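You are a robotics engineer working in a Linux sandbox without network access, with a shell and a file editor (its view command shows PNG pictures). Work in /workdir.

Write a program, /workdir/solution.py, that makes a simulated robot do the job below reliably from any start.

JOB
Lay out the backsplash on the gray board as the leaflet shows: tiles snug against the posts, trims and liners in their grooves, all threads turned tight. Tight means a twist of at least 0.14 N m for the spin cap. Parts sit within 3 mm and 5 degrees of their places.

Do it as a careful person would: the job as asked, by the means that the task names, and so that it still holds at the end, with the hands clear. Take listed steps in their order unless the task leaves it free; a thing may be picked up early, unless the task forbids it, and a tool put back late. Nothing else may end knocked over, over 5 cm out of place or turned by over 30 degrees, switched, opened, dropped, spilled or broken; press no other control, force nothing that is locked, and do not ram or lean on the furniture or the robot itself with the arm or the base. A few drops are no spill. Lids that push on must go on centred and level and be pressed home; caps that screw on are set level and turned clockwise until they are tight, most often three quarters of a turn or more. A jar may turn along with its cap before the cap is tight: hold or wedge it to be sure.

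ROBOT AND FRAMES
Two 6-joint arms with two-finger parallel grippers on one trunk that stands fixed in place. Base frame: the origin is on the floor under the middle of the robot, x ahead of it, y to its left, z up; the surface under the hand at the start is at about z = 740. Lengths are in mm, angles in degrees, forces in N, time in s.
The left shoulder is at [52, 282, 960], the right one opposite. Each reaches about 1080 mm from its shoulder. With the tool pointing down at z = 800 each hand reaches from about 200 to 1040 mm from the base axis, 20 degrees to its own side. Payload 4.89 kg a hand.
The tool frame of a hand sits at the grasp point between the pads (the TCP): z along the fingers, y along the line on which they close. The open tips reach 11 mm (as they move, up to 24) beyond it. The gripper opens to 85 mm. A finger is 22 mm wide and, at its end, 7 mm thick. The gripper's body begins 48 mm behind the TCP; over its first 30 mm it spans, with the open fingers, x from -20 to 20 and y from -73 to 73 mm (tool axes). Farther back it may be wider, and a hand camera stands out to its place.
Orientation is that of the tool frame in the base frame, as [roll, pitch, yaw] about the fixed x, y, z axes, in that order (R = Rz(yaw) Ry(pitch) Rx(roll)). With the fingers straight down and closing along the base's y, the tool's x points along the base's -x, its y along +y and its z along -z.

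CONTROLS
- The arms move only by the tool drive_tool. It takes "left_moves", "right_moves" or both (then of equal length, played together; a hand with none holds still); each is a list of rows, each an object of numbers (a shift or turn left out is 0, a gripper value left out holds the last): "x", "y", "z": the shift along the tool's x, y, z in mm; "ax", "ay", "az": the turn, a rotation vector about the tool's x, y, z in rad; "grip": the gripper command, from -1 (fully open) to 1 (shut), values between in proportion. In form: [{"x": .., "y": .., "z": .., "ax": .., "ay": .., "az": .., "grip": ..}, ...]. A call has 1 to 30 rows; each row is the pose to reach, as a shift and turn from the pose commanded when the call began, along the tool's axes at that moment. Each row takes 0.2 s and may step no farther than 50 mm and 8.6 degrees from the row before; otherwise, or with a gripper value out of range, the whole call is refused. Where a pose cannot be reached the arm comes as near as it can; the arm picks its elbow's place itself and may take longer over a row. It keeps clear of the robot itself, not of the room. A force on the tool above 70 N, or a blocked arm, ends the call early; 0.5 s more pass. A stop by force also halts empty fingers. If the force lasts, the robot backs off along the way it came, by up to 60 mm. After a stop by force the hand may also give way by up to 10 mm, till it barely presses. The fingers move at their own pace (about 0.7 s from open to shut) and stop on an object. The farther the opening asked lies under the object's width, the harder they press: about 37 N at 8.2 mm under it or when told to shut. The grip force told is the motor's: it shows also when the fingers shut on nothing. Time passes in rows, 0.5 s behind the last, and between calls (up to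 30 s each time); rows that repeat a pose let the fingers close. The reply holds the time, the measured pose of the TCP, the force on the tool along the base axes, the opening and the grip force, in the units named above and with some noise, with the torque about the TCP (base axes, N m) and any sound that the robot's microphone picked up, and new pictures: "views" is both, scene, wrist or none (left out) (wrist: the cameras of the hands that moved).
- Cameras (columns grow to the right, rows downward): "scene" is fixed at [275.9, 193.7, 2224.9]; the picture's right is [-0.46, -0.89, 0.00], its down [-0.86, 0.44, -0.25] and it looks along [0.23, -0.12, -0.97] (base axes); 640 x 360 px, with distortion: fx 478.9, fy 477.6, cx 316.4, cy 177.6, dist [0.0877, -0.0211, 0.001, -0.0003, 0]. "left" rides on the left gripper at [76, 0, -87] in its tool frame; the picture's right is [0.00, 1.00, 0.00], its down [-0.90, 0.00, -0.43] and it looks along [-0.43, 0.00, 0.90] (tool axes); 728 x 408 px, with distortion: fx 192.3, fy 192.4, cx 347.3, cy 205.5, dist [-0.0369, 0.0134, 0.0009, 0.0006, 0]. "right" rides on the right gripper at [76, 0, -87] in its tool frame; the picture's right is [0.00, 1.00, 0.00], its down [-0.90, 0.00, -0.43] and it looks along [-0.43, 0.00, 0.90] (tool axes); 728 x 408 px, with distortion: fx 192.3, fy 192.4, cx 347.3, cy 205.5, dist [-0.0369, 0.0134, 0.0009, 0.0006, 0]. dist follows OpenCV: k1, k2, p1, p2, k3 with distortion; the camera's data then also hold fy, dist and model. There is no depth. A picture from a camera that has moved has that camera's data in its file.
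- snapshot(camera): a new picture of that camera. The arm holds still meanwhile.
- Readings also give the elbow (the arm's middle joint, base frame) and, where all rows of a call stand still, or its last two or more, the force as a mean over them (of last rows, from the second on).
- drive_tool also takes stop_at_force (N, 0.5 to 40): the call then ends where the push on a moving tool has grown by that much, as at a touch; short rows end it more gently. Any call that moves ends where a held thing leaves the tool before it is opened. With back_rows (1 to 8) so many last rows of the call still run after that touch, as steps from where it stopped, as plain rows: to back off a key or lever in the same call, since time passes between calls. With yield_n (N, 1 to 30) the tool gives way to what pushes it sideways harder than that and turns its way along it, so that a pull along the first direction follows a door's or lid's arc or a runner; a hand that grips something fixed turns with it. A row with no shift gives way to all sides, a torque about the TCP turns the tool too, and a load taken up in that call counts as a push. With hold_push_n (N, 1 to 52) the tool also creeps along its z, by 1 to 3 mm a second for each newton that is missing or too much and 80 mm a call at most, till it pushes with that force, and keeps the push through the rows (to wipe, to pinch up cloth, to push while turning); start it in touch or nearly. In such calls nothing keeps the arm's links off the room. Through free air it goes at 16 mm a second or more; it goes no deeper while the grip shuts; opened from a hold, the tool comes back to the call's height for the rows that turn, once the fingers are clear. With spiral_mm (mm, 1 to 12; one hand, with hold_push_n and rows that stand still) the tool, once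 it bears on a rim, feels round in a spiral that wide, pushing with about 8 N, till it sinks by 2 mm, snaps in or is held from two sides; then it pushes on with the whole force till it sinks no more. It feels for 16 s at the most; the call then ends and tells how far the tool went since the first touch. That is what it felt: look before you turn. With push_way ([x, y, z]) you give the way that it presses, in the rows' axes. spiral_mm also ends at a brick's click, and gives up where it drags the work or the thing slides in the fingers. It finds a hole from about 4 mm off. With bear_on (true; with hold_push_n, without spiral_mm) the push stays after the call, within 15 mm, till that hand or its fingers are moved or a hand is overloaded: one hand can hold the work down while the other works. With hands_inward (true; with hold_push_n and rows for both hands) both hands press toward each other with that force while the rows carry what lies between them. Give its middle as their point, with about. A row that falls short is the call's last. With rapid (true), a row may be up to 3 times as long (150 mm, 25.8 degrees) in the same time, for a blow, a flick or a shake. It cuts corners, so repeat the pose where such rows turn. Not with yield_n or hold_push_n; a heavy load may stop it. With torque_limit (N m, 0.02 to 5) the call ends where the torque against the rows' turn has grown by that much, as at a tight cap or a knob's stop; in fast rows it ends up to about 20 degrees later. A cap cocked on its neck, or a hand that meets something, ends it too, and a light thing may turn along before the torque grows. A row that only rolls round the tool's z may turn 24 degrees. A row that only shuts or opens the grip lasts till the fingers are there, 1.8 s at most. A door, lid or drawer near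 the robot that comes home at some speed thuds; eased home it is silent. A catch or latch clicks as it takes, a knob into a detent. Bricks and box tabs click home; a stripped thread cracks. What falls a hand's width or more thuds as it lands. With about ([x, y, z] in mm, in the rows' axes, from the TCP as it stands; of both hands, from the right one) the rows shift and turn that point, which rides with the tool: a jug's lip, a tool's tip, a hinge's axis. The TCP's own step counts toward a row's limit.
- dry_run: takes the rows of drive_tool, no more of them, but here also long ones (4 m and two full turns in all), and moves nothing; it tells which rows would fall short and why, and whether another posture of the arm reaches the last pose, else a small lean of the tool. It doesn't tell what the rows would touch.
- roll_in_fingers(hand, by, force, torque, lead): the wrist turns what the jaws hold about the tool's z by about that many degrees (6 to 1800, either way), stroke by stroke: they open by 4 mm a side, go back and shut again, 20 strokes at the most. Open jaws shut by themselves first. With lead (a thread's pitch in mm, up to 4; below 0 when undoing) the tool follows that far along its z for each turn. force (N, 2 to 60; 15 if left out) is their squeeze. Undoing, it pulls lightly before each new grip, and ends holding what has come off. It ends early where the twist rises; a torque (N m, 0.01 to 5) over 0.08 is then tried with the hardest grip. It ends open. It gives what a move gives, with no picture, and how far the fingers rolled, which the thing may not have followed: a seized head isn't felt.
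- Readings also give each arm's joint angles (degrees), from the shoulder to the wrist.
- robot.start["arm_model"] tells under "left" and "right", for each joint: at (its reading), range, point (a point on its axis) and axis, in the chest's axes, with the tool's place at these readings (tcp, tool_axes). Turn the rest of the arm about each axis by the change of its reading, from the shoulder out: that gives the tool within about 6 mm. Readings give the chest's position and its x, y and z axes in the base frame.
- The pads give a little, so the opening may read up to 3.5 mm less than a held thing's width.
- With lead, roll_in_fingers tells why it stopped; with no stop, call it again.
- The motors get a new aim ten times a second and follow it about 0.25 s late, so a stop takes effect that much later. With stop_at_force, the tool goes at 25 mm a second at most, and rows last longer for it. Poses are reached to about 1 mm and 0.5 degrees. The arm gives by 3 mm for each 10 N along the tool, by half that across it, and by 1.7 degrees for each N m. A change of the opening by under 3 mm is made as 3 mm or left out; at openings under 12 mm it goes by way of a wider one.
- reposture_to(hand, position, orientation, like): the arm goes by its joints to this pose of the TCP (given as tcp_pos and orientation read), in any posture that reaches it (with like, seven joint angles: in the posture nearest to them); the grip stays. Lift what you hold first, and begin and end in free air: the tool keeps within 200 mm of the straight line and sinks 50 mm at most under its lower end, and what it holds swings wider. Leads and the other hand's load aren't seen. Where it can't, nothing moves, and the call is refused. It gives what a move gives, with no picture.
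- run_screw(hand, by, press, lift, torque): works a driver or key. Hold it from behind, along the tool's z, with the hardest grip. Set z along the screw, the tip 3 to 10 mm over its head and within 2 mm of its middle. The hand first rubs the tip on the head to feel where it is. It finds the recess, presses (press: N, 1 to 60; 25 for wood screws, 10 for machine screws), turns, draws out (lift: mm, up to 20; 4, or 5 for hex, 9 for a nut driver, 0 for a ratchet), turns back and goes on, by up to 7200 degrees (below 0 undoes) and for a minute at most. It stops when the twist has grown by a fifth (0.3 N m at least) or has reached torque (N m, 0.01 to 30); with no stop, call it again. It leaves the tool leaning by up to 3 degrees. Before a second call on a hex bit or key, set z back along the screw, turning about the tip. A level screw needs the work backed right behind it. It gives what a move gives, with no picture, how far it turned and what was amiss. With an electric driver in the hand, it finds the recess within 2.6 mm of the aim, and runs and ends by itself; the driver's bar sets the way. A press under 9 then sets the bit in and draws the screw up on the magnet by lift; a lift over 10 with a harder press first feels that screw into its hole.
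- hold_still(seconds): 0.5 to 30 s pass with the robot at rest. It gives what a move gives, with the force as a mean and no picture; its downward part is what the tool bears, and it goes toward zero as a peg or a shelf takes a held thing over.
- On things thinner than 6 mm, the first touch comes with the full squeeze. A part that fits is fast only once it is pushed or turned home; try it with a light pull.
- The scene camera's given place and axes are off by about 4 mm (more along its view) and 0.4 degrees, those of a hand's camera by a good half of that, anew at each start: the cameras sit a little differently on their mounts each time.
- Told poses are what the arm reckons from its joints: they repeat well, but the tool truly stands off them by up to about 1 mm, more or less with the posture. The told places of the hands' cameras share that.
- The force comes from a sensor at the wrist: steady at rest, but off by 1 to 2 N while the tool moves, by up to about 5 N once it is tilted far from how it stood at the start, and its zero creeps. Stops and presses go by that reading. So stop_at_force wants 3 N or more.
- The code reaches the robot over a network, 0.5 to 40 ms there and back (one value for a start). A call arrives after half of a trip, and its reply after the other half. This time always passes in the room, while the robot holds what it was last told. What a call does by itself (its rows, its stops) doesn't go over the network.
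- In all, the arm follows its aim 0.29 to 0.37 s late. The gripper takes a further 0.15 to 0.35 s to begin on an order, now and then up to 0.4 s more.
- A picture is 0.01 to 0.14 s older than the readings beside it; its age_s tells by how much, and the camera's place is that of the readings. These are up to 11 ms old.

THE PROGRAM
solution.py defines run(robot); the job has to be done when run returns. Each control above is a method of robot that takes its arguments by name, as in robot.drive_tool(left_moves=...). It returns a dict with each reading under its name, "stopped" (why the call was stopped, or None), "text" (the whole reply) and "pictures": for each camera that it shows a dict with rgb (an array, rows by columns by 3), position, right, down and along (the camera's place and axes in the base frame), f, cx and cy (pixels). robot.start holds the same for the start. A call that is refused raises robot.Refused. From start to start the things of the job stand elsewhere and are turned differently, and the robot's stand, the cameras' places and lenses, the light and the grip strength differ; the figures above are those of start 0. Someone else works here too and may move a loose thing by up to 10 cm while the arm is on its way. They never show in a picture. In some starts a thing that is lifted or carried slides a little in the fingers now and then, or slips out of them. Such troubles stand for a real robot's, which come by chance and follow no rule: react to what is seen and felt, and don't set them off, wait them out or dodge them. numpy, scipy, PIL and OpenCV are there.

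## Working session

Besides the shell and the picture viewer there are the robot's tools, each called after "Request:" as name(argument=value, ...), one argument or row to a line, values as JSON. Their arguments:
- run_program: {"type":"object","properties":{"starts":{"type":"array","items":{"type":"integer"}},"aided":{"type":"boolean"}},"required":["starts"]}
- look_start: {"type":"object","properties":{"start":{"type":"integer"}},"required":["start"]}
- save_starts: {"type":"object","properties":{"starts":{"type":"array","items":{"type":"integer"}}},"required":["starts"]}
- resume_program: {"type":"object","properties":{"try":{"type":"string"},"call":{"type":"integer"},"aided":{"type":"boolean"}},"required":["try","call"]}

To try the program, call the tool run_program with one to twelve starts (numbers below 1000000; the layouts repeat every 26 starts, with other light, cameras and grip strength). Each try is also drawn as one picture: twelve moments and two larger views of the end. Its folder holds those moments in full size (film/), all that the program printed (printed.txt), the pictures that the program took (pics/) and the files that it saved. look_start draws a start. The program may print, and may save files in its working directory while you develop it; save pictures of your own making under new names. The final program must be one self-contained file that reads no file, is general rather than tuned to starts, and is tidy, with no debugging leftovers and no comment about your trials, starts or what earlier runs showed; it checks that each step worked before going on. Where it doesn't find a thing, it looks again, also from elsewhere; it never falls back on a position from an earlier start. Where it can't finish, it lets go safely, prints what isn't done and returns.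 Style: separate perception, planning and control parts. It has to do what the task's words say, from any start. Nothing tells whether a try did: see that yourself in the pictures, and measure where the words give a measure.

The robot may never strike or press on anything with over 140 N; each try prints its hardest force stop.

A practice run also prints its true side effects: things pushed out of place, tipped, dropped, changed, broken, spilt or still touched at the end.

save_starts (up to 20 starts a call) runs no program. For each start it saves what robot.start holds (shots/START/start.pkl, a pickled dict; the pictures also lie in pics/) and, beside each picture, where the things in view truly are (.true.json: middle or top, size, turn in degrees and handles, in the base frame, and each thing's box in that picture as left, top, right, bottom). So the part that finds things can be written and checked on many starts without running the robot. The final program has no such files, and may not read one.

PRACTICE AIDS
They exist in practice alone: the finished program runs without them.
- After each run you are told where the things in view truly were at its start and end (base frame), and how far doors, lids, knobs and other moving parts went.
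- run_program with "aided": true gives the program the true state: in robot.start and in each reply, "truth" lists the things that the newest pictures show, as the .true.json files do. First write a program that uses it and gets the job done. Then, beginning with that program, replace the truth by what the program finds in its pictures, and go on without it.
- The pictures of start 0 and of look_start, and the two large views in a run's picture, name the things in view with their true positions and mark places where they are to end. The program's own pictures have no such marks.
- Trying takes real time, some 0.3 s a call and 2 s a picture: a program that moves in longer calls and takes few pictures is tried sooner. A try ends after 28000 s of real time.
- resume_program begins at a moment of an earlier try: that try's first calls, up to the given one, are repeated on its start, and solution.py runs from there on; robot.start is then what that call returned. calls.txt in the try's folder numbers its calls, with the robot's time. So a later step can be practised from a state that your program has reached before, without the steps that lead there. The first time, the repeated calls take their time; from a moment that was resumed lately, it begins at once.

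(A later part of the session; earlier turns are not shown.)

```bash
cd /workdir && cat src/c_plan.py
```

```text
# ======================================================================================
# Planning: the places to fill, reach, clearance, grasps and routes
# ======================================================================================

HANDS = {'left': 1, 'right': -1}    # the sign of y on each hand's side
DOWN = pose(rotation=np.diag([-1.0, 1.0, -1.0]))
EASY_SPAN, FULL_SPAN = 803.0, 813.0    # shoulder to wrist: for fine work, and at the most
BAR_HOLD = 16.0    # finger tips over a bar's underside, so that they stay above the tiles
SURVEYS = (    # rounds of views for the left hand, mirrored for the right: place, yaw and lean
    [((540, 330, 990), 0, 0), ((740, 330, 990), 0, 0), ((880, 330, 990), 0, 15)],
    [((420, 480, 930), 20, 0), ((680, 540, 930), 20, 0), ((900, 450, 940), 0, 25), ((800, 150, 970), 0, 15),
     ((620, 150, 950), -30, 0), ((400, 150, 930), -30, 0)])


class Slot:
    """A place on the board that is to be filled.

    Its part is first set down on the landing, beside the place, and goes in from there.
    """

    def __init__(self, name, kind, board, position, yaw, aside):
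        self.name, self.kind = name, kind
        self.pose = board @ pose(position, yaw)
        self.landing = board @ pose(np.add(position, aside), yaw)
        self.at_end = abs(position[1]) > TILE_PITCH
        self.part = None    # the part that has been chosen for it

    @property
    def done(self):
        return bool(self.part and self.part.placed and self.holds(self.part.pose))

    def error(self, frame, place=None):
        """Shift and turn from this place to a part's pose, in the place's axes."""
        place = self.pose if place is None else place
        return min((step_between(place, frame @ pose(yaw=yaw)) for yaw in range(0, 360, self.kind.period)),
                   key=lambda step: np.linalg.norm(step[3:]))

    def holds(self, frame):
        """Whether a part at this pose sits well in the place."""
        error = self.error(frame)
        turned = np.linalg.norm(error[3:5] if self.kind is CAP else error[3:])
        return np.linalg.norm(error[:3]) < 2.4 and turned < 4

    def is_ready(self, frame):
        """Whether a part at this pose only has to be pushed, lifted or screwed in."""
        if self.kind is CAP:
            return (abs(self.error(frame)[:3]) < [3.5, 3.5, 12]).all()
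        if self.kind in TILES.values():
            outside = self.at_end and np.linalg.norm(self.error(frame)[1:3]) < 6
            return (abs(self.error(frame)) < [20 if outside else 3, 20, 2.5, 4, 4, 7]).all()
        return (abs(self.error(frame, self.landing)) < [12, 6, 1.7, 2.5, 2.5, 10]).all()


def plan_slots(board, pattern):
    """The places in the leaflet's order."""
    sides, low = ('left', 'middle', 'right'), RECESS_DEPTH
    rows = [(f'{side} post', POST, (0, y, -low), 0, (-35.5, 0, low)) for side, y in zip(sides, POCKETS_Y)]
    rows += [(f'{"back" if x > 0 else "front"} tile {index % 4 + 1} ({colour})', TILES[colour],
              (x, y, 0), 90, (11 * np.sign(x), 0, 0))
             for index, (colour, (x, y)) in enumerate(zip(pattern, TILE_PLACES))]
    rows += [(f'{side} spin cap', CAP, (0, y, TILE_THICKNESS), 0, (0, 0, 0)) for side, y in zip(sides, POCKETS_Y)]
    rows += [(f'{side} short trim', SHORT_TRIM, (0, 212.5 * sign, -low), 0, (0, 14 * sign, low))
             for side, sign in HANDS.items()]
    rows += [('long trim', LONG_TRIM, (-59.5, 0, -low), 90, (-16, 0, low))]
    rows += [(f'{side} liner', LINER, (61.5, 102.5 * sign, -low), 90, (19, 0, low)) for side, sign in HANDS.items()]
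    return [Slot(name, kind, board, *place) for name, kind, *place in rows]


def posture(hand, tool):
    """The distance from shoulder to wrist and the last joint's angle that a tool pose needs."""
    wrist = tool[:3, 3] - 242 * tool[:3, 2] - [60, 420 * HANDS[hand], 960]
    heading = np.arctan2(wrist[1], wrist[0]) + HANDS[hand] * np.arcsin(134 / max(np.hypot(*wrist[:2]), 135))
    ahead, aside = np.array([np.cos(heading), np.sin(heading), 0]), np.array([-np.sin(heading), np.cos(heading), 0])
    link = unit(np.cross(tool[:3, 2], aside))
    wrist = wrist - 100 * link
    roll = np.degrees(np.arctan2(tool[:3, 1] @ link, -tool[:3, 0] @ link))
    return np.hypot(wrist @ ahead, wrist[2]), roll


def reaches(hand, tool, span=EASY_SPAN):
    needed, roll = posture(hand, tool)
    return 170 < needed < span and abs(roll) < 165


def upright(position, yaw=0.0):
    """The tool pointing down; with a yaw of zero its camera is on the robot's side."""
    return pose(position, yaw) @ DOWN


def leaned(tool, hand, angle, pivot):
    """The tool tipped about the pivot, so that it points farther away from its shoulder."""
    away = unit((pivot - [60, 420 * HANDS[hand], 0]) * [1, 1, 0])
    rotation = Rotation.from_rotvec(angle * np.cross(away, UP), degrees=True).as_matrix()
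    return pose(pivot, rotation=rotation) @ shifted(tool, -pivot)


def path(hand, start, goal, stride, swing=8.0):
    """Evenly spaced poses to the goal; the wrist turns the way that its joint allows."""
    roll = posture(hand, goal)[1] - posture(hand, start)[1]
    rest = step_between(start, goal @ pose(yaw=-roll))[3:]
    shift = goal[:3, 3] - start[:3, 3]
    turned = np.linalg.norm(rest + [0, 0, roll]) if abs(roll) < 30 else np.linalg.norm(rest) + abs(roll)
    count = int(max(1, np.ceil(np.linalg.norm(shift) / stride), np.ceil(turned / swing)))
    return [shifted(nudged(start, np.r_[0, 0, 0, rest * share]) @ pose(yaw=roll * share), shift * share)
            for share in np.arange(1, count + 1) / count]


def clearance(moving, things):
    """The least distance between two lists of (solid, pose), as far as it is under 40 mm."""
    least = 40.0
    for solid, frame in moving:
        points = apply(frame, solid.points)
        for other, place in things:
            theirs = apply(place, other.points)
            near = ((points > theirs.min(0) - least) & (points < theirs.max(0) + least)).all(1)
            if near.any():
                least = min(least, other.distance(place, points[near]).min())
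            near = ((theirs > points.min(0) - least) & (theirs < points.max(0) + least)).all(1)
            if near.any():
                least = min(least, solid.distance(frame, theirs[near]).min())
    return least


def hand_solids(tool, gap, load=None, held=None):
    """The hand with its load; that counts twice, also as it would hang after sliding a little."""
    solids = [(gripper(round(gap)), tool), (CAMERA, tool)]
    if load:
        solids += [(load.kind.solid, shifted(tool @ held, -sag * UP)) for sag in (0, 2 + 0.02 * load.kind.length)]
    return solids


def over_table(solids):
    return min(apply(frame, solid.corners)[:, 2].min() for solid, frame in solids) - TABLE_Z


def plan_hover(tool, gap, things, load=None, held=None):
    """The tool raised until the hand and its load are clear of everything."""
    for rise in range(0, 150, 3):
        solids = hand_solids(shifted(tool, rise * UP), gap, load, held)
        if over_table(solids) > 12 and clearance(solids, things) > 11:
            break
    return shifted(tool, rise * UP)


def plan_route(hand, start, goal, gap, things, load=None, held=None):
    """Waypoints up, across and down: as low as the things allow, and round the leaflet if need be.

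    A long way leads over the height of the loose parts, since any of them may have been moved.
    """
    floor = 10 if np.linalg.norm(goal[:2, 3] - start[:2, 3]) < 40 else 30

    def free(legs):
        for first, second in zip(legs, legs[1:]):
            for tool in [first] + path(hand, first, second, 20):
                solids = hand_solids(tool, gap, load, held)
                if not reaches(hand, tool, FULL_SPAN + 2) or over_table(solids) < floor or clearance(solids, things) < 9:
                    return False
        return True

    if free([start, goal]):
        return [goal]
    for rise in (0, 10, 22, 36, 55, 80, 120):
        first, last = (shifted(tool, UP * (rise + max(start[2, 3], goal[2, 3]) - tool[2, 3]))
                       for tool in (start, goal))
        back = [shifted(tool, [min(0, 760 - tool[0, 3]), 0, 0]) for tool in (first, last)]
        for legs in ([first, last], [first, back[0], last], [first, back[1], last], [first, *back, last]):
            if free(legs):
                legs = [start] + legs + [goal]
                return [tool for before, tool in zip(legs, legs[1:]) if abs(tool - before).max() > 1e-3]
    return None


def plan_view(hand, point, yaw, height, things):
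    """A pose that shows the point just in front of the open fingers, or None."""
    for turn_by, lean in itertools.product((0, 30, -30, 60, -60, 90, -90), range(0, 46, 5)):
        tool = leaned(upright(point + height * UP, yaw + turn_by), hand, lean, point)
        if reaches(hand, tool) and clearance(hand_solids(tool, 85), things) > 12:
            return tool
    return None


class Grasp:
    """How a hand takes a part: `held` is the part's pose in the tool frame once it is gripped."""

    def __init__(self, hand, kind, height, yaw, offset=0, pitch=0, roll=0, spare=22):
        self.hand, self.kind, self.gap = hand, kind, kind.grip_width + spare
        self.square = pitch == roll == 0
        dip = np.sin(np.radians([abs(pitch), abs(roll)]))
        self.height = height + 11 * dip[0] + (spare / 2 + 7) * dip[1]
        tip = pose((0, 0, -tip_reach(kind.grip_width)))
        self.held = inverse(pose((offset, 0, self.height), yaw) @ pose(rotation=turn('y', pitch)) @ DOWN @ tip)
        self._rolled = pose((0, 0, kind.width / 2 * dip[1]), rotation=turn('x', roll))

    def tool(self, frame):
        """The tool's pose for gripping the part where it lies."""
        return frame @ self._rolled @ inverse(self.held)

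    def hover(self, frame):
        """The tool's pose before it goes in, with the finger tips just over the part."""
        return self.tool(frame) @ pose((0, 0, min(self.height - self.kind.height, -10) - 18))

    def room(self, frame, things):
        """The open hand's clearance on its way in."""
        tool = self.tool(frame)
        if over_table(hand_solids(tool, self.kind.grip_width)) < 1.5:
            return -1.0
        return min(clearance(hand_solids(place, self.gap), things)
                   for place in (tool, tool @ pose((0, 0, -15)), self.hover(frame)))

    def serves(self, slot):
        """Whether the part can go straight to its place in this grasp."""
        return self.square and bool(placing_tools(self.hand, self.kind, slot.landing, self.held))


def placing_tools(hand, kind, place, held):
    """The tool poses that would put a held part onto a place, the easiest first."""
    tools = [place @ pose(yaw=yaw) @ inverse(held) for yaw in range(0, 360, kind.period)]
    return sorted((tool for tool in tools if reaches(hand, tool)), key=lambda tool: abs(posture(hand, tool)[1]))


def grasp_choices(kind, frame, slot):
    """Grasps that the arms can reach: first the square ones, then the leaning ones, the simplest first."""
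    offsets = [0] if kind.small else [0, 10, -10, 20, -20] + ([40, -40] if kind is LINER else [])
    skews = {POST: (0, 25, -25), CAP: (CAP_FLATS, -CAP_FLATS)}.get(kind, [0])
    yaws = [yaw + skew for yaw in range(0, 360, kind.period) for skew in skews]
    heights = [BAR_HOLD] if kind in BARS and slot.is_ready(frame) else kind.pinch_heights
    rolls = range(-24, 25, 6) if kind in BARS else [0]
    for leans in ([(0, 0)], [lean for lean in itertools.product(range(-48, 49, 8), rolls) if any(lean)]):
        ranked = []
        for hand, height, yaw, offset, lean in itertools.product(HANDS, heights, yaws, offsets, leans):
            grasp = Grasp(hand, kind, height, yaw, offset, *lean)
            tool = grasp.tool(frame)
            if reaches(hand, tool):
                span, roll = posture(hand, tool)
                cost = (abs(lean[0]) + 2.5 * abs(lean[1]) + 0.2 * abs(offset) + 0.3 * height
                        + 2 * (yaw % kind.period != 0) + abs(roll) / 60 + span / 100
                        - HANDS[hand] * frame[1, 3] / 40 + 100 * (not grasp.serves(slot)))
                ranked.append((cost, hand, (height, yaw, offset, *lean)))
        yield from sorted(ranked)[:150]


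def plan_grasp(kind, frame, slot, things):
    """The simplest grasp with room around it; failing that, the one with the most room."""
    best, most = None, 0.5
    for _, hand, choice in grasp_choices(kind, frame, slot):
        for spare in (22, 14, 8):
            grasp = Grasp(hand, kind, *choice, spare)
            room = min(grasp.room(frame, things), spare / 2 - 1)
            if room > 3.5 or (room > 1.8 and choice[0] > 12 and spare > 8):
                return grasp
            if room > most:
                best, most = grasp, room
    return best


def plan_fetch(scene, slot):
    """The loose part to use for a place, with a grasp: the one chosen before, else the easiest."""
    options = []
    for part in scene.loose(slot.kind):
        grasp = plan_grasp(part.kind, part.pose, slot, scene.things(part))
        if grasp:
            way = np.linalg.norm(part.pose[:3, 3] - slot.pose[:3, 3]) + 500 * (not grasp.serves(slot))
            options.append((0 if part is slot.part else way, part, grasp))
    return min(options, key=lambda option: option[0])[1:] if options else (None, None)


def plan_clearing(scene, slot, slots):
    """A loose part that hems in the one that a place needs, with a grasp and a place of its own."""
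    for part, other in itertools.product(scene.loose(slot.kind), scene.parts):
        if other is part or other.placed or other.lost or clearance(
                [(part.kind.solid, part.pose)], [(other.kind.solid, other.pose)]) > 35:
            continue
        rest = [thing for thing in scene.things(part) if thing[1] is not other.pose]
        its_slot = next(each for each in slots if each.kind is other.kind and not each.done)
        grasp = plan_grasp(other.kind, other.pose, its_slot, scene.things(other))
        if grasp and plan_grasp(part.kind, part.pose, slot, rest):
            return other, grasp, its_slot
    return None


def plan_stopover(hand, part, held, slot, things):
    """A free spot on the table, near the held part, from which it can go straight to its place."""
    here, kind = part.pose[:2, 3], part.kind
    spots = [(np.hypot(x - here[0], y - here[1]) + 2 * abs(turn_by), x, y, turn_by)
             for x in range(420, 920, 20) for y in range(-480, 481, 30) for turn_by in (0, 15, -15, 40, -40)]
    for _, x, y, turn_by in sorted(spots):
        frame = pose((x, y, TABLE_Z), yaw_of(part.pose) + turn_by)
        tool = frame @ inverse(held)
        if not reaches(hand, tool) or clearance([(kind.solid, frame)], things) < 24:
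            continue
        onward = (Grasp(other, kind, kind.pinch_heights[0], yaw)
                  for other in HANDS for yaw in range(0, 360, kind.period))
        if clearance(hand_solids(tool, kind.grip_width + 16), things) > 8 and any(
                reaches(grasp.hand, grasp.tool(frame), EASY_SPAN - 15) and grasp.serves(slot)
                and grasp.room(frame, things) > 6 for grasp in onward):
            return frame
    return None


def plan_push(hand, slot, frame, board):
    """The next push that a tile needs to be snug: the fingers' gap and the tool's waypoints; or None.

    The push toward the posts first steers the tile into line with the gap between their fins.
    """
    place = apply(inverse(board), slot.pose[:3, 3])
    outline = apply(inverse(board) @ frame, rectangle(100, 50) @ np.eye(2, 3))
    for axis, half, gap in ((0, 25, 50), (1, 50, 20)):
        side = np.sign(place[axis])
        proud = np.sort(side * outline[:, axis])[-2:] - abs(place[axis]) - half
        if proud.max() > 1.3 if axis == 0 else proud.mean() > 0.9 and slot.at_end:
            outward = side * board[:3, axis]
            end = slot.pose[:3, 3] + (half + 10.4) * outward + (3 + tip_reach(gap)) * UP
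            last = min((upright(end, yaw_of(board) + 90 * axis + yaw) for yaw in (0, 180)),
                       key=lambda tool: abs(posture(hand, tool)[1]))
            astray = (outline[:, 1].mean() - place[1]) * board[:3, 1] * (axis == 0 and proud.mean() > 4)
            return gap, [shifted(last, (proud.max() + 5) * outward + 2.5 * astray),
                         shifted(last, max(proud.mean() - 3, 0.5) * outward), last]
    return None
```

```bash
cd /workdir && sed -n 1,330p src/d_ctrl.py
```

```text
# ======================================================================================
# Control: the hands, and the steps of the job with their checks
# ======================================================================================

WIDE = 85.0
THREAD_PITCH = 2.0
THREAD_START = 6.5    # how high over the tiles a cap rests before it is turned
SLIDES = [(x, 0, z) for z in (3, 6, 0) for x in (0, 4, -4) if x or z]    # how a load may shift in the fingers
TIGHT = 0.25    # N m; the job asks for 0.14


class Setback(Exception):
    """A step did not work out; after a new look it may be tried again."""


class Hand:
    """One arm with its gripper and its camera."""

    def __init__(self, robot, name):
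        self.robot, self.name, self.readings = robot, name, dict(robot.start)
        self.anchor = np.eye(4)     # takes the poses that the arm tells into the scene
        self.mount = np.zeros(6)    # from the camera's told frame to its true one
        self.aim = self.tool        # the pose commanded last
        self.load = self.held = None

    def reading(self, name):
        return np.array(self.readings[f'{self.name}_{name}'], float)

    @property
    def tool(self):
        return self.anchor @ pose(self.reading('tcp_pos'), rotation=turn('xyz', self.reading('orientation')))

    @property
    def gap(self):
        return float(self.reading('finger_gap'))

    def correct(self, change):
        """Takes into account that the hand stands otherwise in the scene than was thought."""
        self.anchor, self.aim = change @ self.anchor, change @ self.aim

    def send(self, steps, gap=None, **options):
        """One call, whose rows are steps from the aim. Tells whether a touch ended it."""
        rows = [dict(zip(('x', 'y', 'z', 'ax', 'ay', 'az'), np.r_[step[:3], np.radians(step[3:])].tolist()))
                for step in steps]
        if gap is not None:
            rows[0]['grip'] = 1 - 2 * min(gap, WIDE) / WIDE
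        try:
            self.readings.update(self.robot.drive_tool(**{f'{self.name}_moves': rows}, **options))
        except self.robot.Refused as refusal:
            raise Setback(f'the {self.name} arm refused a move: {refusal}') from None
        stop = self.readings['stopped']
        self.aim = self.tool if stop else nudged(self.aim, steps[-1])
        if 'hold_push_n' in options and not stop:
            self.aim = self.tool @ pose((0, 0, 0.3 * options['hold_push_n']))
        if self.load:
            part = self.load
            part.pose = self.tool @ self.held
            if self.gap < part.kind.grip_width - 5 or 'left the tool' in (stop or ''):
                self.load, part.lost = None, True
                raise Setback(f'the {part.kind.name} slipped out of the fingers')
        if stop and 'asked' not in stop:
            raise Setback(f'the {self.name} arm was {stop}')
        return bool(stop)

    def follow(self, tools, gap=None, **options):
        for first in range(0, len(tools), 20):
            if self.send([step_between(self.aim, tool) for tool in tools[first:first + 20]], gap, **options):
                return True
        return False

    def move(self, goal, gap=None):
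        """A straight move through free air."""
        self.follow(path(self.name, self.aim, goal, 30 if self.load else 45) + [goal], gap)
        lag = step_between(self.aim, self.tool)
        if np.linalg.norm(lag[:3]) > 1.5 or np.linalg.norm(lag[3:]) > 0.7:
            self.aim = self.tool

    def settle(self, goal, tolerance=0.3, lever=50.0):
        """Brings the measured pose onto the goal; a turn counts by what it does at the lever's end."""
        for _ in range(4):
            miss = step_between(self.tool, goal)
            if np.hypot(*miss[:2]) < tolerance and abs(miss[2]) < 1 and (
                    np.radians(abs(miss[3:])) * [40, 0.5 * lever, lever] < tolerance).all():
                break
            self.move(nudged(self.aim, miss))
        self.aim = nudged(goal, np.clip(step_between(goal, self.tool), -0.3, 0.3) * [0, 0, 1, 0, 0, 0])

    def feel(self, *goals, stride=1.5, force=4.0):
        """Slow straight moves that end at a touch; tells whether there was one."""
        legs = zip((self.aim, *goals), goals)
        return self.follow([tool for leg in legs for tool in path(self.name, *leg, stride)], stop_at_force=force)

    def grip(self, gap):
        self.send([np.zeros(6)], gap)

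    def release(self, gap):
        self.load = None
        self.grip(gap)

    def twist(self, angle, pace, **options):
        """Turns about the tool's z, clockwise if positive; tells whether the torque ended it."""
        count = int(np.ceil(abs(angle) / pace))
        return self.send([np.r_[np.zeros(5), angle * share] for share in np.arange(1, count + 1) / count], **options)


class Job:
    """The whole task: looks at the table, then fills one place after the other."""

    def __init__(self, robot):
        self.robot = robot
        self.hands = {name: Hand(robot, name) for name in HANDS}
        self.scene = Scene()
        self.slots = []

    # ---------------------------------------------------------------- moving about

    def travel(self, hand, goal, gap=None):
        route = plan_route(hand.name, hand.aim, goal, max(hand.gap, gap or 0), self.scene.things(hand.load),
                           hand.load, hand.held)
        if route is None:
            raise Setback(f'no free way for the {hand.name} hand')
        for index, tool in enumerate(route):
            hand.move(tool, gap if index or len(route) == 1 else None)

    def rise(self, hand):
        """Straight up, until the hand and its load are clear."""
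        hand.move(plan_hover(hand.aim, hand.gap, self.scene.things(hand.load), hand.load, hand.held))

    def park(self, hand):
        place = upright((450, 600 * HANDS[hand.name], 1000))
        if np.linalg.norm(hand.aim[:3, 3] - place[:3, 3]) > 20:
            self.travel(hand, place, WIDE)

    def use(self, name):
        """Clears the other hand out of the way."""
        for hand in self.hands.values():
            if hand.name != name:
                self.park(hand)
        return self.hands[name]

    def nearest_hand(self, point):
        """The hand that is at work if it reaches round the point with ease, else the one on that side."""
        busy = min(self.hands.values(), key=lambda hand: abs(hand.aim[1, 3]))
        beyond = upright(np.r_[point[:2], BOARD_Z + 60] + [50, -60 * HANDS[busy.name], 0])
        return busy.name if reaches(busy.name, beyond) else 'left' if point[1] > 0 else 'right'

    # ---------------------------------------------------------------- looking

    def look(self, hand):
        """A new picture. Where it shows enough of the board, the hand is brought into line with that."""
        data = self.robot.snapshot(camera=hand.name)['pictures'][hand.name]
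        blinds = [(gripper(round(each.gap)), each.tool) for each in self.hands.values()]
        picture = Picture(data, hand.anchor, hand.mount, blinds)
        if self.slots:
            change = align(picture, self.scene)
            picture.move(change)
            hand.correct(change)
        return picture

    def look_at(self, point, yaw=0.0, height=115.0, name=None):
        hand = self.use(name or self.nearest_hand(point))
        view = plan_view(hand.name, point, yaw, height, self.scene.things())
        if view is None:
            raise Setback(f'no view of {point[:2].round()}')
        self.travel(hand, view, WIDE)
        return self.look(hand)

    def look_over(self, part, name, yaw, height):
        """A picture of a part; the long trim only fits in from high up and crosswise."""
        if part.kind is LONG_TRIM:
            yaw, height = wrap(yaw_of(part.pose) + 90, 180), 150
        return self.look_at(part.pose[:3, 3], yaw, height, name)

    def survey(self, views):
        """Pictures of the whole table; each view is a place, a yaw and a lean for the left hand."""
        pictures = []
        for name, side in HANDS.items():
            hand = self.use(name) if self.slots else self.hands[name]
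            for (x, y, z), yaw, lean in views:
                point = np.array([x, side * y, z], float)
                tool = upright(point, side * yaw) @ pose(rotation=turn('y', -lean))
                if reaches(name, tool) and clearance(hand_solids(tool, WIDE), self.scene.things()) > 12:
                    self.travel(hand, tool, WIDE)
                    pictures.append((hand, self.look(hand)))
        return pictures

    def calibrate_hand(self, hand):
        """Feels how high the board is for this hand, then finds how its camera is mounted."""
        board = self.scene.board
        spot = upright(apply(board, (-86, 0, tip_reach(0))), yaw_of(board))
        self.travel(hand, shifted(spot, 70 * UP))
        hand.move(shifted(spot, 40 * UP), 0)
        hand.feel(shifted(spot, 6 * UP), stride=5)
        if hand.feel(shifted(spot, -6 * UP), stride=1, force=3) and abs(hand.tool[2, 3] - spot[2, 3]) < 4:
            log('touch', hand.name, hand.tool[2, 3] - spot[2, 3], hand.reading('wrist_force'))  # DEV
            hand.correct(pose((spot[2, 3] - hand.tool[2, 3]) * UP))
        hand.move(shifted(spot, 50 * UP))
        pictures = []
        for x, y, yaw in ((0, 0, -90), (-30, 90, -20), (-30, -90, 20), (0, 0, 90)):
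            self.travel(hand, upright(apply(board, (x, y, 100)), yaw_of(board) + yaw), WIDE)
            pictures.append(self.look(hand))
        mount, seen, support = calibrate(pictures, board)
        log('calibrated', hand.name, mount, seen[:3, 3], yaw_of(seen), tilt_of(seen), support)  # DEV
        if support < 0.4:
            raise Setback(f'the {hand.name} camera could not be calibrated')
        hand.mount = mount
        return pose(seen[:3, 3], yaw_of(seen))

    def read_leaflet(self):
        board = self.scene.board
        for ahead, aside, height in ((160, 0, 208), (140, -80, 190), (120, 70, 230), (60, 0, 250)):
            hand = self.use(self.nearest_hand(board[:3, 3]))
            self.travel(hand, upright(apply(board, (ahead, aside, height))) @ pose(rotation=turn('y', -25)), WIDE)
            picture = self.look(hand)
            leaflet = find_leaflet([picture], board)
            pattern = leaflet is not None and read_pattern(picture, leaflet)
            if pattern:
                self.scene.leaflet = leaflet
                return pattern, picture
        raise Setback('the leaflet could not be read')

    def prepare(self):
        """Finds the board, the leaflet and the parts, and plans the places."""
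        views = []
        for round_of_views in SURVEYS:
            views += self.survey(round_of_views)
            self.scene.board = find_board([picture for _, picture in views])
            if self.scene.board is not None:
                break
        else:
            raise Setback('the board was not found')
        for index, name in enumerate(HANDS):
            hand = self.use(name)
            seen = self.calibrate_hand(hand)
            if index == 0:
                self.scene.board = seen
            hand.correct(self.scene.board @ inverse(seen))
        for hand, picture in views:
            picture.frame = hand.anchor @ nudged(picture.told, hand.mount)
        pattern, picture = self.read_leaflet()
        self.slots = plan_slots(self.scene.board, pattern)
        add_missing(self.scene, self.slots, [picture for _, picture in views] + [picture])
        log('pattern', pattern, len(self.scene.parts), 'parts')  # DEV

    def trace(self, part):
        """Looks from three sides at the place where a part was lost, and finds it there if it can."""
        point, pictures = np.r_[part.pose[:2, 3], BOARD_Z], []
        name = self.nearest_hand(point)
        for yaw in (-70, 0, 70):
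            with contextlib.suppress(Setback):
                pictures.append(self.look_at(point, yaw, 140 + part.kind.length / 8, name))
        guesses = [part.pose] + [slot.pose for slot in self.slots if slot.part is part]
        area = (point[:2], 170 + part.kind.length / 2)
        fit = pictures and find_fallen(pictures, part.kind, area, self.scene.things(), guesses)
        if fit:
            part.pose, part.lost = levelled(fit.pose), False
            review(self.scene, pictures)
        log('traced', part.kind.name, fit and (fit.pose[:3, 3], round(tilt_of(fit.pose)), round(fit.score, 2)), truth_of(part))  # DEV

    def search(self, kind):
        """Looks for the lost parts where they were last; for the kind that is needed, all over the table."""
        scene, lost = self.scene, [part for part in self.scene.parts if part.lost]
        for part in lost:
            self.trace(part)
        if any(clearance([(part.kind.solid, part.pose)], [(BOARD, scene.board)]) < 30 for part in lost):
            self.audit()
        scene.parts = [part for part in scene.parts if part not in lost or not part.lost]
        for views in SURVEYS:
            if shortfall(scene, self.slots, kind) <= 0:
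                return
            pictures = [picture for _, picture in self.survey(views)]
            review(scene, pictures)
            scene.parts = [part for part in scene.parts if not part.lost]
            add_missing(scene, self.slots, pictures)
            fit = shortfall(scene, self.slots, kind) > 0 and find_fallen(pictures, kind, WORK_AREA, scene.things())
            if fit:
                scene.parts.append(Part(kind, levelled(fit.pose)))
        if not scene.loose(kind):
            raise Setback(f'no {kind.name} was found')

    def inspect(self, hand, slot):
        """Lifts the hand off the part that it has just moved, and looks how that lies."""
        part = slot.part
        self.rise(hand)
        picture = self.look_over(part, hand.name, yaw_of(hand.aim @ DOWN), 75)
        fit = fit_placed([picture], part, self.scene.things(part))
        part.pose, part.lost = fit.pose, fit.score < SURE
        log('inspect', round(fit.score, 2), slot.error(fit.pose), truth_of(part))  # DEV
        if part.lost:
            raise Setback(f'the {part.kind.name} is not where it was put')

    def accept(self, slot):
        """Counts the part as placed if it was seen to sit well; otherwise it is looked for anew."""
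        slot.part.placed = slot.holds(slot.part.pose)
        if not slot.part.placed:
            slot.part.lost = True
            raise Setback(f'the {slot.kind.name} does not sit right')

    def audit(self):
        """Looks over the board; a part that no longer sits in its place counts as lost."""
        pictures = [self.look_at(apply(self.scene.board, (0, y, 0)), 0, 130) for y in (110, -110)]
        for slot in self.slots:
            part, things = slot.part, self.scene.things(slot.part)
            if slot.done and any(in_view(picture, part, things) for picture in pictures):
                fit = fit_placed(pictures, part, things)
                log('audit', slot.name, round(fit.score, 2), slot.error(fit.pose), truth_of(part))  # DEV
                if fit.score < SURE or not slot.holds(fit.pose):
                    closer = [self.look_over(part, None, yaw, 90) for yaw in (-45, 45)]
                    fit = fit_placed(closer, part, things)
                    log('   closer', round(fit.score, 2), slot.error(fit.pose), truth_of(part))  # DEV
                    part.pose, part.lost = fit.pose, fit.score < 0.75 * SURE
                    part.placed = not part.lost and slot.holds(fit.pose)

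    # ---------------------------------------------------------------- taking a part and setting it down

    def approach(self, part, grasp, slot):
        """Brings the open hand over the part, looking from afar and from near by. Returns the grasp."""
        for _ in range(4):
            hand = self.hands[grasp.hand]
            far = self.look_over(part, hand.name, yaw_of(grasp.tool(part.pose) @ DOWN),
                                 150 if part.kind in BARS else 115)
            review(self.scene, [far], part)
            if part.lost:
                raise Setback(f'the {part.kind.name} is not where it was')
            grasp = plan_grasp(part.kind, part.pose, slot, self.scene.things(part))
            if grasp is None:
                raise Setback(f'the {part.kind.name} cannot be gripped')
            if grasp.hand == hand.name:
```

```bash
cd /workdir && sed -n 330,600p src/d_ctrl.py
```

```text
            if grasp.hand == hand.name:
                self.travel(hand, shifted(grasp.hover(part.pose), 4 * UP), grasp.gap)
                if confirm(self.scene, part, far, self.look(hand)):
                    return grasp
        raise Setback(f'the {part.kind.name} does not stay in sight')

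    def take(self, part, grasp, slot):
        """Grips the part and lifts it just off its ground. Returns the hand and the grasp that it used."""
        grasp = self.approach(part, grasp, slot)
        hand, kind, tool = self.hands[grasp.hand], part.kind, grasp.tool(part.pose)
        log('take', kind.name, hand.name, part.pose[:3, 3], round(yaw_of(part.pose)), 'gap', grasp.gap, 'height', grasp.height, 'lean', round(180 - tilt_of(tool)), truth_of(part))  # DEV
        hand.settle(grasp.hover(part.pose), 0.6)
        if hand.feel(tool, stride=5, force=5) and step_between(hand.tool, tool)[2] > 2:
            hand.move(grasp.hover(part.pose))
            raise Setback(f'the fingers met something beside the {kind.name}')
        hand.grip(0)
        log('gripped', hand.gap, step_between(hand.tool, tool), hand.reading('wrist_force'))  # DEV
        if not -4.5 < hand.gap - kind.grip_width < 2.5:
            hand.grip(grasp.gap)
            hand.move(grasp.hover(part.pose))
            raise Setback(f'the fingers missed the {kind.name}')
        hand.load, hand.held = part, shifted(grasp.held, step_between(hand.tool, tool)[:3] * [1, 0, 1])
        return hand, grasp

    def carry(self, hand, place):
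        """Brings the load over a place. Returns the tool's pose for setting it down there."""
        part, things = hand.load, self.scene.things(hand.load)
        tools = placing_tools(hand.name, part.kind, place, hand.held)
        if not tools:
            raise Setback(f'the place for the {part.kind.name} is out of reach')
        self.rise(hand)
        self.travel(hand, plan_hover(tools[0], hand.gap, things, part, hand.held))
        return tools[0]

    def line_up(self, hand, place, slides=SLIDES):
        """Looks how the load sits in the fingers. Returns the tool's pose for putting it onto the place."""
        part, picture = hand.load, self.look(hand)
        before = hand.held  # DEV
        hand.held = fit_held(picture, part.kind, hand.tool, hand.held, self.scene.things(part), slides)
        part.pose = hand.tool @ hand.held
        log('held', step_between(before, hand.held), truth_of(part))  # DEV
        tools = [place @ pose(yaw=yaw) @ inverse(hand.held) for yaw in range(0, 360, part.kind.period)]
        return min(tools, key=lambda tool: np.linalg.norm(step_between(hand.tool, tool)[3:]))

    def lower(self, hand, goal, level=0.0, force=4.0):
        """Down to just over the level of the first touch, then on by feel. Returns the height over the goal."""
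        hand.settle(shifted(goal, (hand.tool[2, 3] - goal[2, 3]) * UP), 1.0)
        if not hand.feel(shifted(goal, (level + 3) * UP), stride=4, force=force):
            hand.settle(shifted(goal, (level + 3) * UP), 0.3, max(50, hand.load.kind.length / 2))
            hand.feel(shifted(goal, -3 * UP), force=force)
        log('lowered', step_between(goal, hand.tool), hand.reading('wrist_force'), hand.reading('wrist_torque'))  # DEV
        return hand.tool[2, 3] - goal[2, 3]

    def set_down(self, hand, place, goal):
        """Lowers the load onto a level place and lets go. A firm touch levels a bar that hangs askew."""
        part = hand.load
        if self.lower(hand, goal, force=8 if part.kind in BARS else 4) > 8:
            raise Setback(f'something is in the way of the {part.kind.name}')
        hand.release(part.kind.grip_width + (6 if part.kind in TILES.values() else 10))
        part.pose = pose((*part.pose[:2, 3], place[2, 3]), yaw_of(part.pose))
        hand.move(hand.aim @ pose((0, 0, -15 - part.kind.height / 2)))

    def set_aside(self, hand, slot):
        """Puts the load down on a free spot of the table."""
        part = hand.load
        spot = plan_stopover(hand.name, part, hand.held, slot, self.scene.things(part))
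        if spot is None:
            raise Setback(f'no free spot for the {part.kind.name}')
        self.rise(hand)
        goal = spot @ inverse(hand.held)
        self.travel(hand, plan_hover(goal, hand.gap, self.scene.things(part), part, hand.held))
        self.set_down(hand, spot, goal)
        self.rise(hand)

    # ---------------------------------------------------------------- putting a part in its place

    def bring(self, slot, grasp):
        """Fetches the part to its landing, or to a spot from which it can be taken there."""
        hand, grasp = self.take(slot.part, grasp, slot)
        if not grasp.serves(slot):
            self.set_aside(hand, slot)
        elif slot.kind is CAP:
            self.start_thread(hand, slot)
            self.tighten(hand, slot)
        elif slot.kind in TILES.values():
            self.carry(hand, slot.landing)
            self.set_down(hand, slot.landing, self.line_up(hand, slot.landing))
            self.inspect(hand, slot)
        else:
            self.set_down(hand, slot.landing, self.carry(hand, slot.landing))
            self.rise(hand)

    def rub_in(self, hand, goal, length, width):
        """Rubs round an ellipse with a light push, till the load drops in. Returns the height left."""
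        sway = np.degrees(min(1.2 * width / hand.load.kind.length, 0.06))
        pressed = shifted(goal, (hand.tool[2, 3] - goal[2, 3] - 2) * UP)
        hand.follow([pressed] + [nudged(pressed, np.r_[length * np.cos(angle), width * np.sin(angle), 0,
                                                       0, 0, sway * np.sin(2 * angle)])
                                 for angle in np.linspace(0, 2 * np.pi, 9)] + [pressed])
        hand.move(shifted(hand.tool, 0.5 * UP))
        hand.feel(shifted(hand.aim, (goal[2, 3] - 3 - hand.aim[2, 3]) * UP))
        log('rubbed', length, step_between(goal, hand.tool), hand.reading('wrist_force'), hand.reading('wrist_torque'))  # DEV
        return hand.tool[2, 3] - goal[2, 3]

    def insert(self, slot, grasp):
        """Lifts a post or a bar from its landing into its recess, and feels that it has gone down."""
        part = slot.part
        hand, _ = self.take(part, grasp, slot)
        hand.move(shifted(hand.aim, 4 * UP))
        goal = self.line_up(hand, slot.pose, slides=())
        height = self.lower(hand, goal, RECESS_DEPTH)
        for width in (1.0, 1.5, 2.2):
            if 0.8 < height < 7:
                height = self.rub_in(hand, goal, width * (1 if part.kind is POST else 1.7), width)
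        if height > 0.8:
            hand.move(shifted(hand.aim, 7 * UP))
            self.set_down(hand, slot.landing, self.line_up(hand, slot.landing, slides=()))
            raise Setback(f'the {part.kind.name} did not go in')
        hand.release(part.kind.grip_width + 10)
        self.inspect(hand, slot)
        self.accept(slot)

    def push_home(self, slot):
        """Pushes a tile against the posts with the sides of the fingers, until it is seen to be snug."""
        part, board = slot.part, self.scene.board
        for _ in range(4):
            if plan_push('left', slot, part.pose, board) is None or not slot.is_ready(part.pose):
                break
            hand = self.use(self.nearest_hand(slot.pose[:3, 3]))
            gap, (first, *rest) = plan_push(hand.name, slot, part.pose, board)
            self.travel(hand, plan_hover(first, gap + 6, self.scene.things()), gap)
            if not hand.feel(first, stride=5, force=5):
                hand.settle(first)
                hand.feel(*rest, force=10)
                log('pushed', step_between(rest[-1], hand.tool), hand.reading('wrist_force'))  # DEV
                back = rest[-1][:3, 0] * np.sign(rest[-1][:3, 0] @ (first - rest[-1])[:3, 3])
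                part.pose = shifted(slot.pose, back * max(0, back @ (hand.tool - rest[-1])[:3, 3] - 1))
                hand.move(shifted(hand.aim, 4 * back))
            self.inspect(hand, slot)
        self.accept(slot)

    def start_thread(self, hand, slot):
        """Sets the cap that the hand holds over its post's stem, down to where the thread begins."""
        stem_top = POST.height - RECESS_DEPTH - TILE_THICKNESS
        for _ in range(3):
            self.carry(hand, slot.pose)
            goal = self.line_up(hand, slot.pose)
            height = self.lower(hand, goal, stem_top)
            for radius in (0.8, 1.4, 2.2):
                if stem_top - 8 < height < stem_top + 8:
                    height = self.rub_in(hand, goal, radius, radius)
            if height <= stem_top - 8:
                return
            hand.held = shifted(hand.held, [0, 0, np.clip(height - stem_top + 0.5, -3, 7)])
        raise Setback(f'the {slot.name} does not go onto its post')

    def tighten(self, hand, slot):
        """Turns the cap between the fingers clockwise, half a turn at a time, until it bears the twist."""
        part, hand.load = hand.load, None
        level = slot.pose[:3, 3] + (CAP.pinch_heights[0] + tip_reach(CAP.grip_width)) * UP
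        height = np.clip(part.pose[2, 3] - slot.pose[2, 3], 0.5, THREAD_START)
        try:
            for _ in range(12):
                yaw = yaw_of(hand.tool @ DOWN)
                hand.send([np.r_[0, 0, -2, 0, 0, 0]], 48)
                if posture(hand.name, hand.tool)[1] > 35:
                    hand.twist(-180, 23)
                    hand.aim, yaw = hand.tool, yaw + 180
                hand.settle(upright(level + height * UP, yaw), 0.6)
                hand.grip(0)
                if abs(hand.gap - CAP.grip_width) > 4:
                    raise Setback(f'the {slot.name} is not between the fingers')
                angle = min(130 - posture(hand.name, hand.tool)[1], 200)
                height = max(height - THREAD_PITCH * angle / 360, 0.5)
                if hand.twist(angle, 8, torque_limit=0.1, hold_push_n=4) and hand.twist(30, 1.5, torque_limit=0.3):
                    hand.twist(2, 2)
                    log('tight?', hand.reading('wrist_torque'), hand.tool[2, 3] - level[2], hand.gap)  # DEV
                    if hand.reading('wrist_torque')[2] > TIGHT:
                        hand.twist(-2, 2)
                        break
                log('stroke', round(angle), hand.tool[:3, 3] - level, hand.reading('wrist_torque'), hand.gap)  # DEV
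            else:
                raise Setback(f'the {slot.name} does not get tight')
        finally:
            part.pose = pose(slot.pose[:3, 3] + (height - 0.5) * UP, yaw_of(hand.tool @ hand.held))
            hand.grip(48)
        part.pose[2, 3] = slot.pose[2, 3]
        self.inspect(hand, slot)
        self.accept(slot)

    # ---------------------------------------------------------------- the job as a whole

    def advance(self, slot):
        """Takes the next step toward filling a place, by where its part is seen to lie."""
        if any(part.lost for part in self.scene.parts) or not self.scene.loose(slot.kind):
            return self.search(slot.kind)
        chosen = slot.part in self.scene.loose(slot.kind)
        if chosen and slot.kind in TILES.values() and slot.is_ready(slot.part.pose):
            return self.push_home(slot)
        if chosen and slot.kind is not CAP and slot.holds(slot.part.pose):
            return self.accept(slot)
        part, grasp = plan_fetch(self.scene, slot)
        if part is None:
            return self.clear_way(slot)
        slot.part = part
        if not slot.is_ready(part.pose) or slot.kind in TILES.values():
            self.bring(slot, grasp)
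        elif slot.kind is CAP:
            self.tighten(self.take(part, grasp, slot)[0], slot)
        else:
            self.insert(slot, grasp)

    def clear_way(self, slot):
        """Sets aside a part that leaves the fingers no room round the one that is needed."""
        plan = plan_clearing(self.scene, slot, self.slots)
        if plan is None:
            for part in self.scene.loose(slot.kind):
                part.lost = True
            raise Setback(f'no {slot.kind.name} can be gripped')
        self.set_aside(self.take(*plan)[0], plan[2])

    def recover(self, slot):
        """After a setback: empties the hands and lifts them clear, also of a part that has fallen."""
        for hand in self.hands.values():
            with contextlib.suppress(Setback):
                if hand.load:
                    self.set_aside(hand, slot)
            with contextlib.suppress(Setback):
                if not hand.load and hand.aim[2, 3] < BOARD_Z + 100:
                    hand.move(shifted(hand.aim, 45 * UP))
                self.rise(hand)

    def work(self):
        """Fills the places in their order, and looks over the board after the tiles and at the end."""
        last_tile = [slot for slot in self.slots if slot.kind in TILES.values()][-1]
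        steps = collections.Counter()
        while not all(slot.done for slot in self.slots):
            slot = next(slot for slot in self.slots if not slot.done)
            steps[slot] += 1
            if steps[slot] > 24:
                raise Setback(f'the {slot.name} could not be fitted')
            log('==', slot.name)  # DEV
            try:
                self.advance(slot)
                if slot.done and slot in (last_tile, self.slots[-1]):
                    self.audit()
            except Setback as setback:
                print(f'{slot.name}: {setback}')
                self.recover(slot)

    def finish(self):
        """Leaves the hands empty and clear, and tells what is not done."""
        for hand in self.hands.values():
            with contextlib.suppress(Setback):
                if hand.load:
                    hand.feel(shifted(hand.aim, -150 * UP), stride=4)
                    hand.release(hand.gap + 10)
                self.rise(hand)
                self.park(hand)
        missing = [slot.name for slot in self.slots if not slot.done] if self.slots else ['the whole job']
        print('Not done: ' + ', '.join(missing) if missing else 'Done.')


def run(robot):
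    job = Job(robot)
    try:
        job.prepare()
        job.work()
    except Setback as setback:
        print(f'Giving up: {setback}')
    job.finish()
```

```bash
cd /workdir && cat dev/build.py dev/lib.py dev/t10.py dev/ed.py; ls dev runs | head -80
```

```text
# build.py final | dev [replay_dir upto]
import sys,glob
src=''.join(open(f).read() for f in sorted(glob.glob('/workdir/src/*.py')))
if sys.argv[1]=='final':
    src=''.join(l for l in src.splitlines(True) if not l.rstrip().endswith('# DEV'))
else:
    src+=open('/workdir/dev/devtail.py').read()
    if len(sys.argv)>2: src=src.replace('RESUME = None',f"RESUME = ('/workdir/{sys.argv[2]}', {sys.argv[3]})")
compile(src,'s','exec')
open('/workdir/solution.py','w').write(src)
import glob,pickle,sys,time,json
for f in sorted(glob.glob('/workdir/src/*.py'))+['/workdir/dev/devtail.py']: exec(compile(open(f).read(),f,'exec'))
print=_print
def toolof(r,h): return pose(r[h+'_tcp_pos'],rotation=turn('xyz',r[h+'_orientation']))
def tool_from_cam(d):
    cam=pose(d['position'],rotation=np.c_[d['right'],d['down'],d['along']])
    a=np.arctan2(0.43,0.903)
    m=pose([76,0,-87],rotation=np.c_[[0,1,0],[-np.cos(a),0,-np.sin(a)],[-np.sin(a),0,np.cos(a)]])
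    return cam@inverse(m)
def picof(r,mount=np.zeros(6),h=None,gap=85):
    h=h or list(r['pictures'])[0]
    d=r['pictures'][h];t=tool_from_cam(d)
    p=Picture(d,np.eye(4),mount,[(gripper(gap),t)]);p.tool=t
    return p
def snap(d,n,**k):
    r=pickle.load(open(f'{d}/snap_{n}.pkl','rb')); return picof(r,**k),r
def save(f,rgb): cv2.imwrite(f,np.ascontiguousarray(np.uint8(np.clip(rgb,0,255))[...,::-1]))
def tile_ims(ims,cols):
    h=max(i.shape[0] for i in ims);w=max(i.shape[1] for i in ims)
    ims=[cv2.copyMakeBorder(np.ascontiguousarray(i),0,h-i.shape[0],0,w-i.shape[1],0) for i in ims]
    while len(ims)%cols: ims.append(np.zeros_like(ims[0]))
    return np.vstack([np.hstack(ims[i:i+cols]) for i in range(0,len(ims),cols)])
KINDS={k.name:k for k in [POST,CAP,*TILES.values(),*BARS]}
def loadall(f):
    out=[]
    with open(f,'rb') as h:
        try:
            while True: out.append(pickle.load(h))
        except EOFError: pass
    return out
class Run:
    def __init__(s,d):
        s.d=d if '/' in d else glob.glob(f'/workdir/runs/{d}*')[0]; s.rec=loadall(s.d+'/record.pkl'); s.looks={l['n']:l for l in loadall(s.d+'/looks.pkl')}
    def get(s,n):
        l=s.looks[n]; r=s.rec[n][2]; d=r['pictures'][l['hand']]; d=dict(d,rgb=cv2.imdecode(d['rgb'],1))
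        p=Picture(d,np.eye(4),np.zeros(6),[(gripper(g),t) for g,t in l['hands']]); p.frame,p.told=l['frame'],l['told']
        p.tool,p.held,p.truth,p.caller,p.n,p.gap=l['tool'],l['held'],r.get('truth',[]),l['caller'],n,l['gap']
        sc=Scene(); sc.board,sc.leaflet=l['board'],l['leaflet']; p.load=None
        for k,f,sl,lost,held in l['parts']:
            q=Part(KINDS[k],f); q.placed,q.lost=bool(sl),lost; sc.parts.append(q)
            if held: p.load=q
        _S['truth']=p.truth
        return p,sc
def overlay(p,kind,frame,things=(),reach=3,scale=4,pad=25,extra=None):
    e=outline_edges(p,kind.skin,kind.colour,frame,reach,things)
    px=p.project(apply(frame,kind.solid.corners)); lo=np.clip(px.min(0)-pad,0,p.size-30).astype(int); hi=np.clip(px.max(0)+pad,30,p.size).astype(int)
    src=p.rgb if extra is None else np.dstack([extra]*3)
    im=cv2.resize(np.uint8(np.clip(src[lo[1]:hi[1],lo[0]:hi[0]],0,255)),None,fx=scale,fy=scale,interpolation=cv2.INTER_CUBIC)
    T=lambda q:tuple(np.int32((q-lo+0.5)*scale).tolist())
    for m,f,st in zip(p.project(apply(frame,e.points)),e.pixels,e.strength):
        cv2.circle(im,T(m),1,(0,255,0),-1)
        if st>0: cv2.circle(im,T(f),1,(255,0,255),-1)
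    return np.ascontiguousarray(im[::-1,::-1])
NAMES=_NAMES; S=_S
from lib import *
# t10.py run:n ...: in-hand overlays (run like 016_start2)
ims=[];runs={}
for a in sys.argv[1:]:
    r,n=a.split(':');n=int(n)
    if r not in runs: runs={r:Run(r)}
    p,sc=runs[r].get(n)
    q=p.load;th=sc.things(q)
    f=fit_part([p],q.kind,p.tool@p.held,np.array([1,0.5,0.2,0.2,0.3,4 if q.kind.small else 0.3]),things=th);q.pose=f.pose
    print(a,q.kind.name,round(f.support,2),round(f.fill,2),step_between(p.tool@p.held,f.pose),truth_of(q))
    im=overlay(p,q.kind,f.pose,th,scale=4 if q.kind.small else 3,pad=20)[-900:]
    w=im.shape[1];ims.append(im[:,max(0,w//2-130):w//2+130] if q.kind in BARS else im)
save('tmp/a.png',tile_ims(ims,6))
def sub(f, a, b):
    f='/workdir/src/'+{'a':'a_geom','b':'b_see','c':'c_plan','d':'d_ctrl'}[f]+'.py'
    s=open(f).read(); assert s.count(a)==1,(f,a,s.count(a))
    open(f,'w').write(s.replace(a,b))
def span(f, a, b, new):
    f='/workdir/src/'+{'a':'a_geom','b':'b_see','c':'c_plan','d':'d_ctrl'}[f]+'.py'
    s=open(f).read(); assert s.count(a)==1,(f,a,s.count(a))
    i=s.index(a); j=s.index(b,i+1) if b else len(s)
    open(f,'w').write(s[:i]+new+s[j:])
dev:
base.py
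build.py
cal1.py
cal2.py
cam.py
col.py
devtail.py
e1.py
e2.py
e3.py
e4.py
e5.py
ed.py
lib.py
lint.py
mont.py
reach.py
rp.py
show.py
t1.py
t10.py
t11.py
t2.py
t3.py
t4.py
t5.py
t6.py
t7.py
t8.py
t9.py

runs:
003_start0
004_start0
005_start0
006_start0
008_start11
008_start13
008_start14
008_start17
008_start19
008_start2
008_start24
008_start26
008_start30
008_start31
008_start34
008_start35
009_start0
010_start0
011_start0
012_start0
013_start0
014_start0
015_start1
016_start0
016_start2
016_start3
016_start4
016_start5
016_start6
017_start0
017_start1
017_start10
017_start11
017_start2
017_start3
017_start4
017_start5
017_start6
017_start7
017_start8
017_start9
```

```bash
cd /workdir && python3 dev/t10.py 017_start3:483 017_start3:502 017_start3:521 017_start8:487 017_start8:673 017_start6:494 017_start0:782 017_start0:649; grep -n -A42 -m1 "^ *47[0-9] .*== .*cap" runs/017_start3/log.txt | head -70
```

```text
017_start3:483 spin cap 0.47 0.74 [ 0.69 -0.38  0.03  0.01  0.01 -0.78] 
017_start3:502 spin cap 0.76 0.64 [-1.78  0.47 -0.07 -0.02 -0.02  1.53] 
017_start3:521 spin cap 0.68 0.62 [-0.6   0.34 -0.03 -0.01 -0.01  0.24] 
017_start8:487 spin cap 0.44 0.84 [ 1.31 -0.01  0.02  0.    0.01 -0.48] 
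017_start8:673 spin cap 0.6 0.8 [ 1.07 -0.25  0.03  0.01  0.01 -0.36] 
017_start6:494 spin cap 0.32 0.69 [ 0.56 -0.14  0.02  0.01  0.01 -0.71] 
017_start0:782 spin cap 0.39 0.82 [ 0.98 -0.3   0.03  0.01  0.02 -0.6 ] 
017_start0:649 spin cap 0.0 0.85 [-0.06  0.05  0.    0.    0.    0.01] 
```

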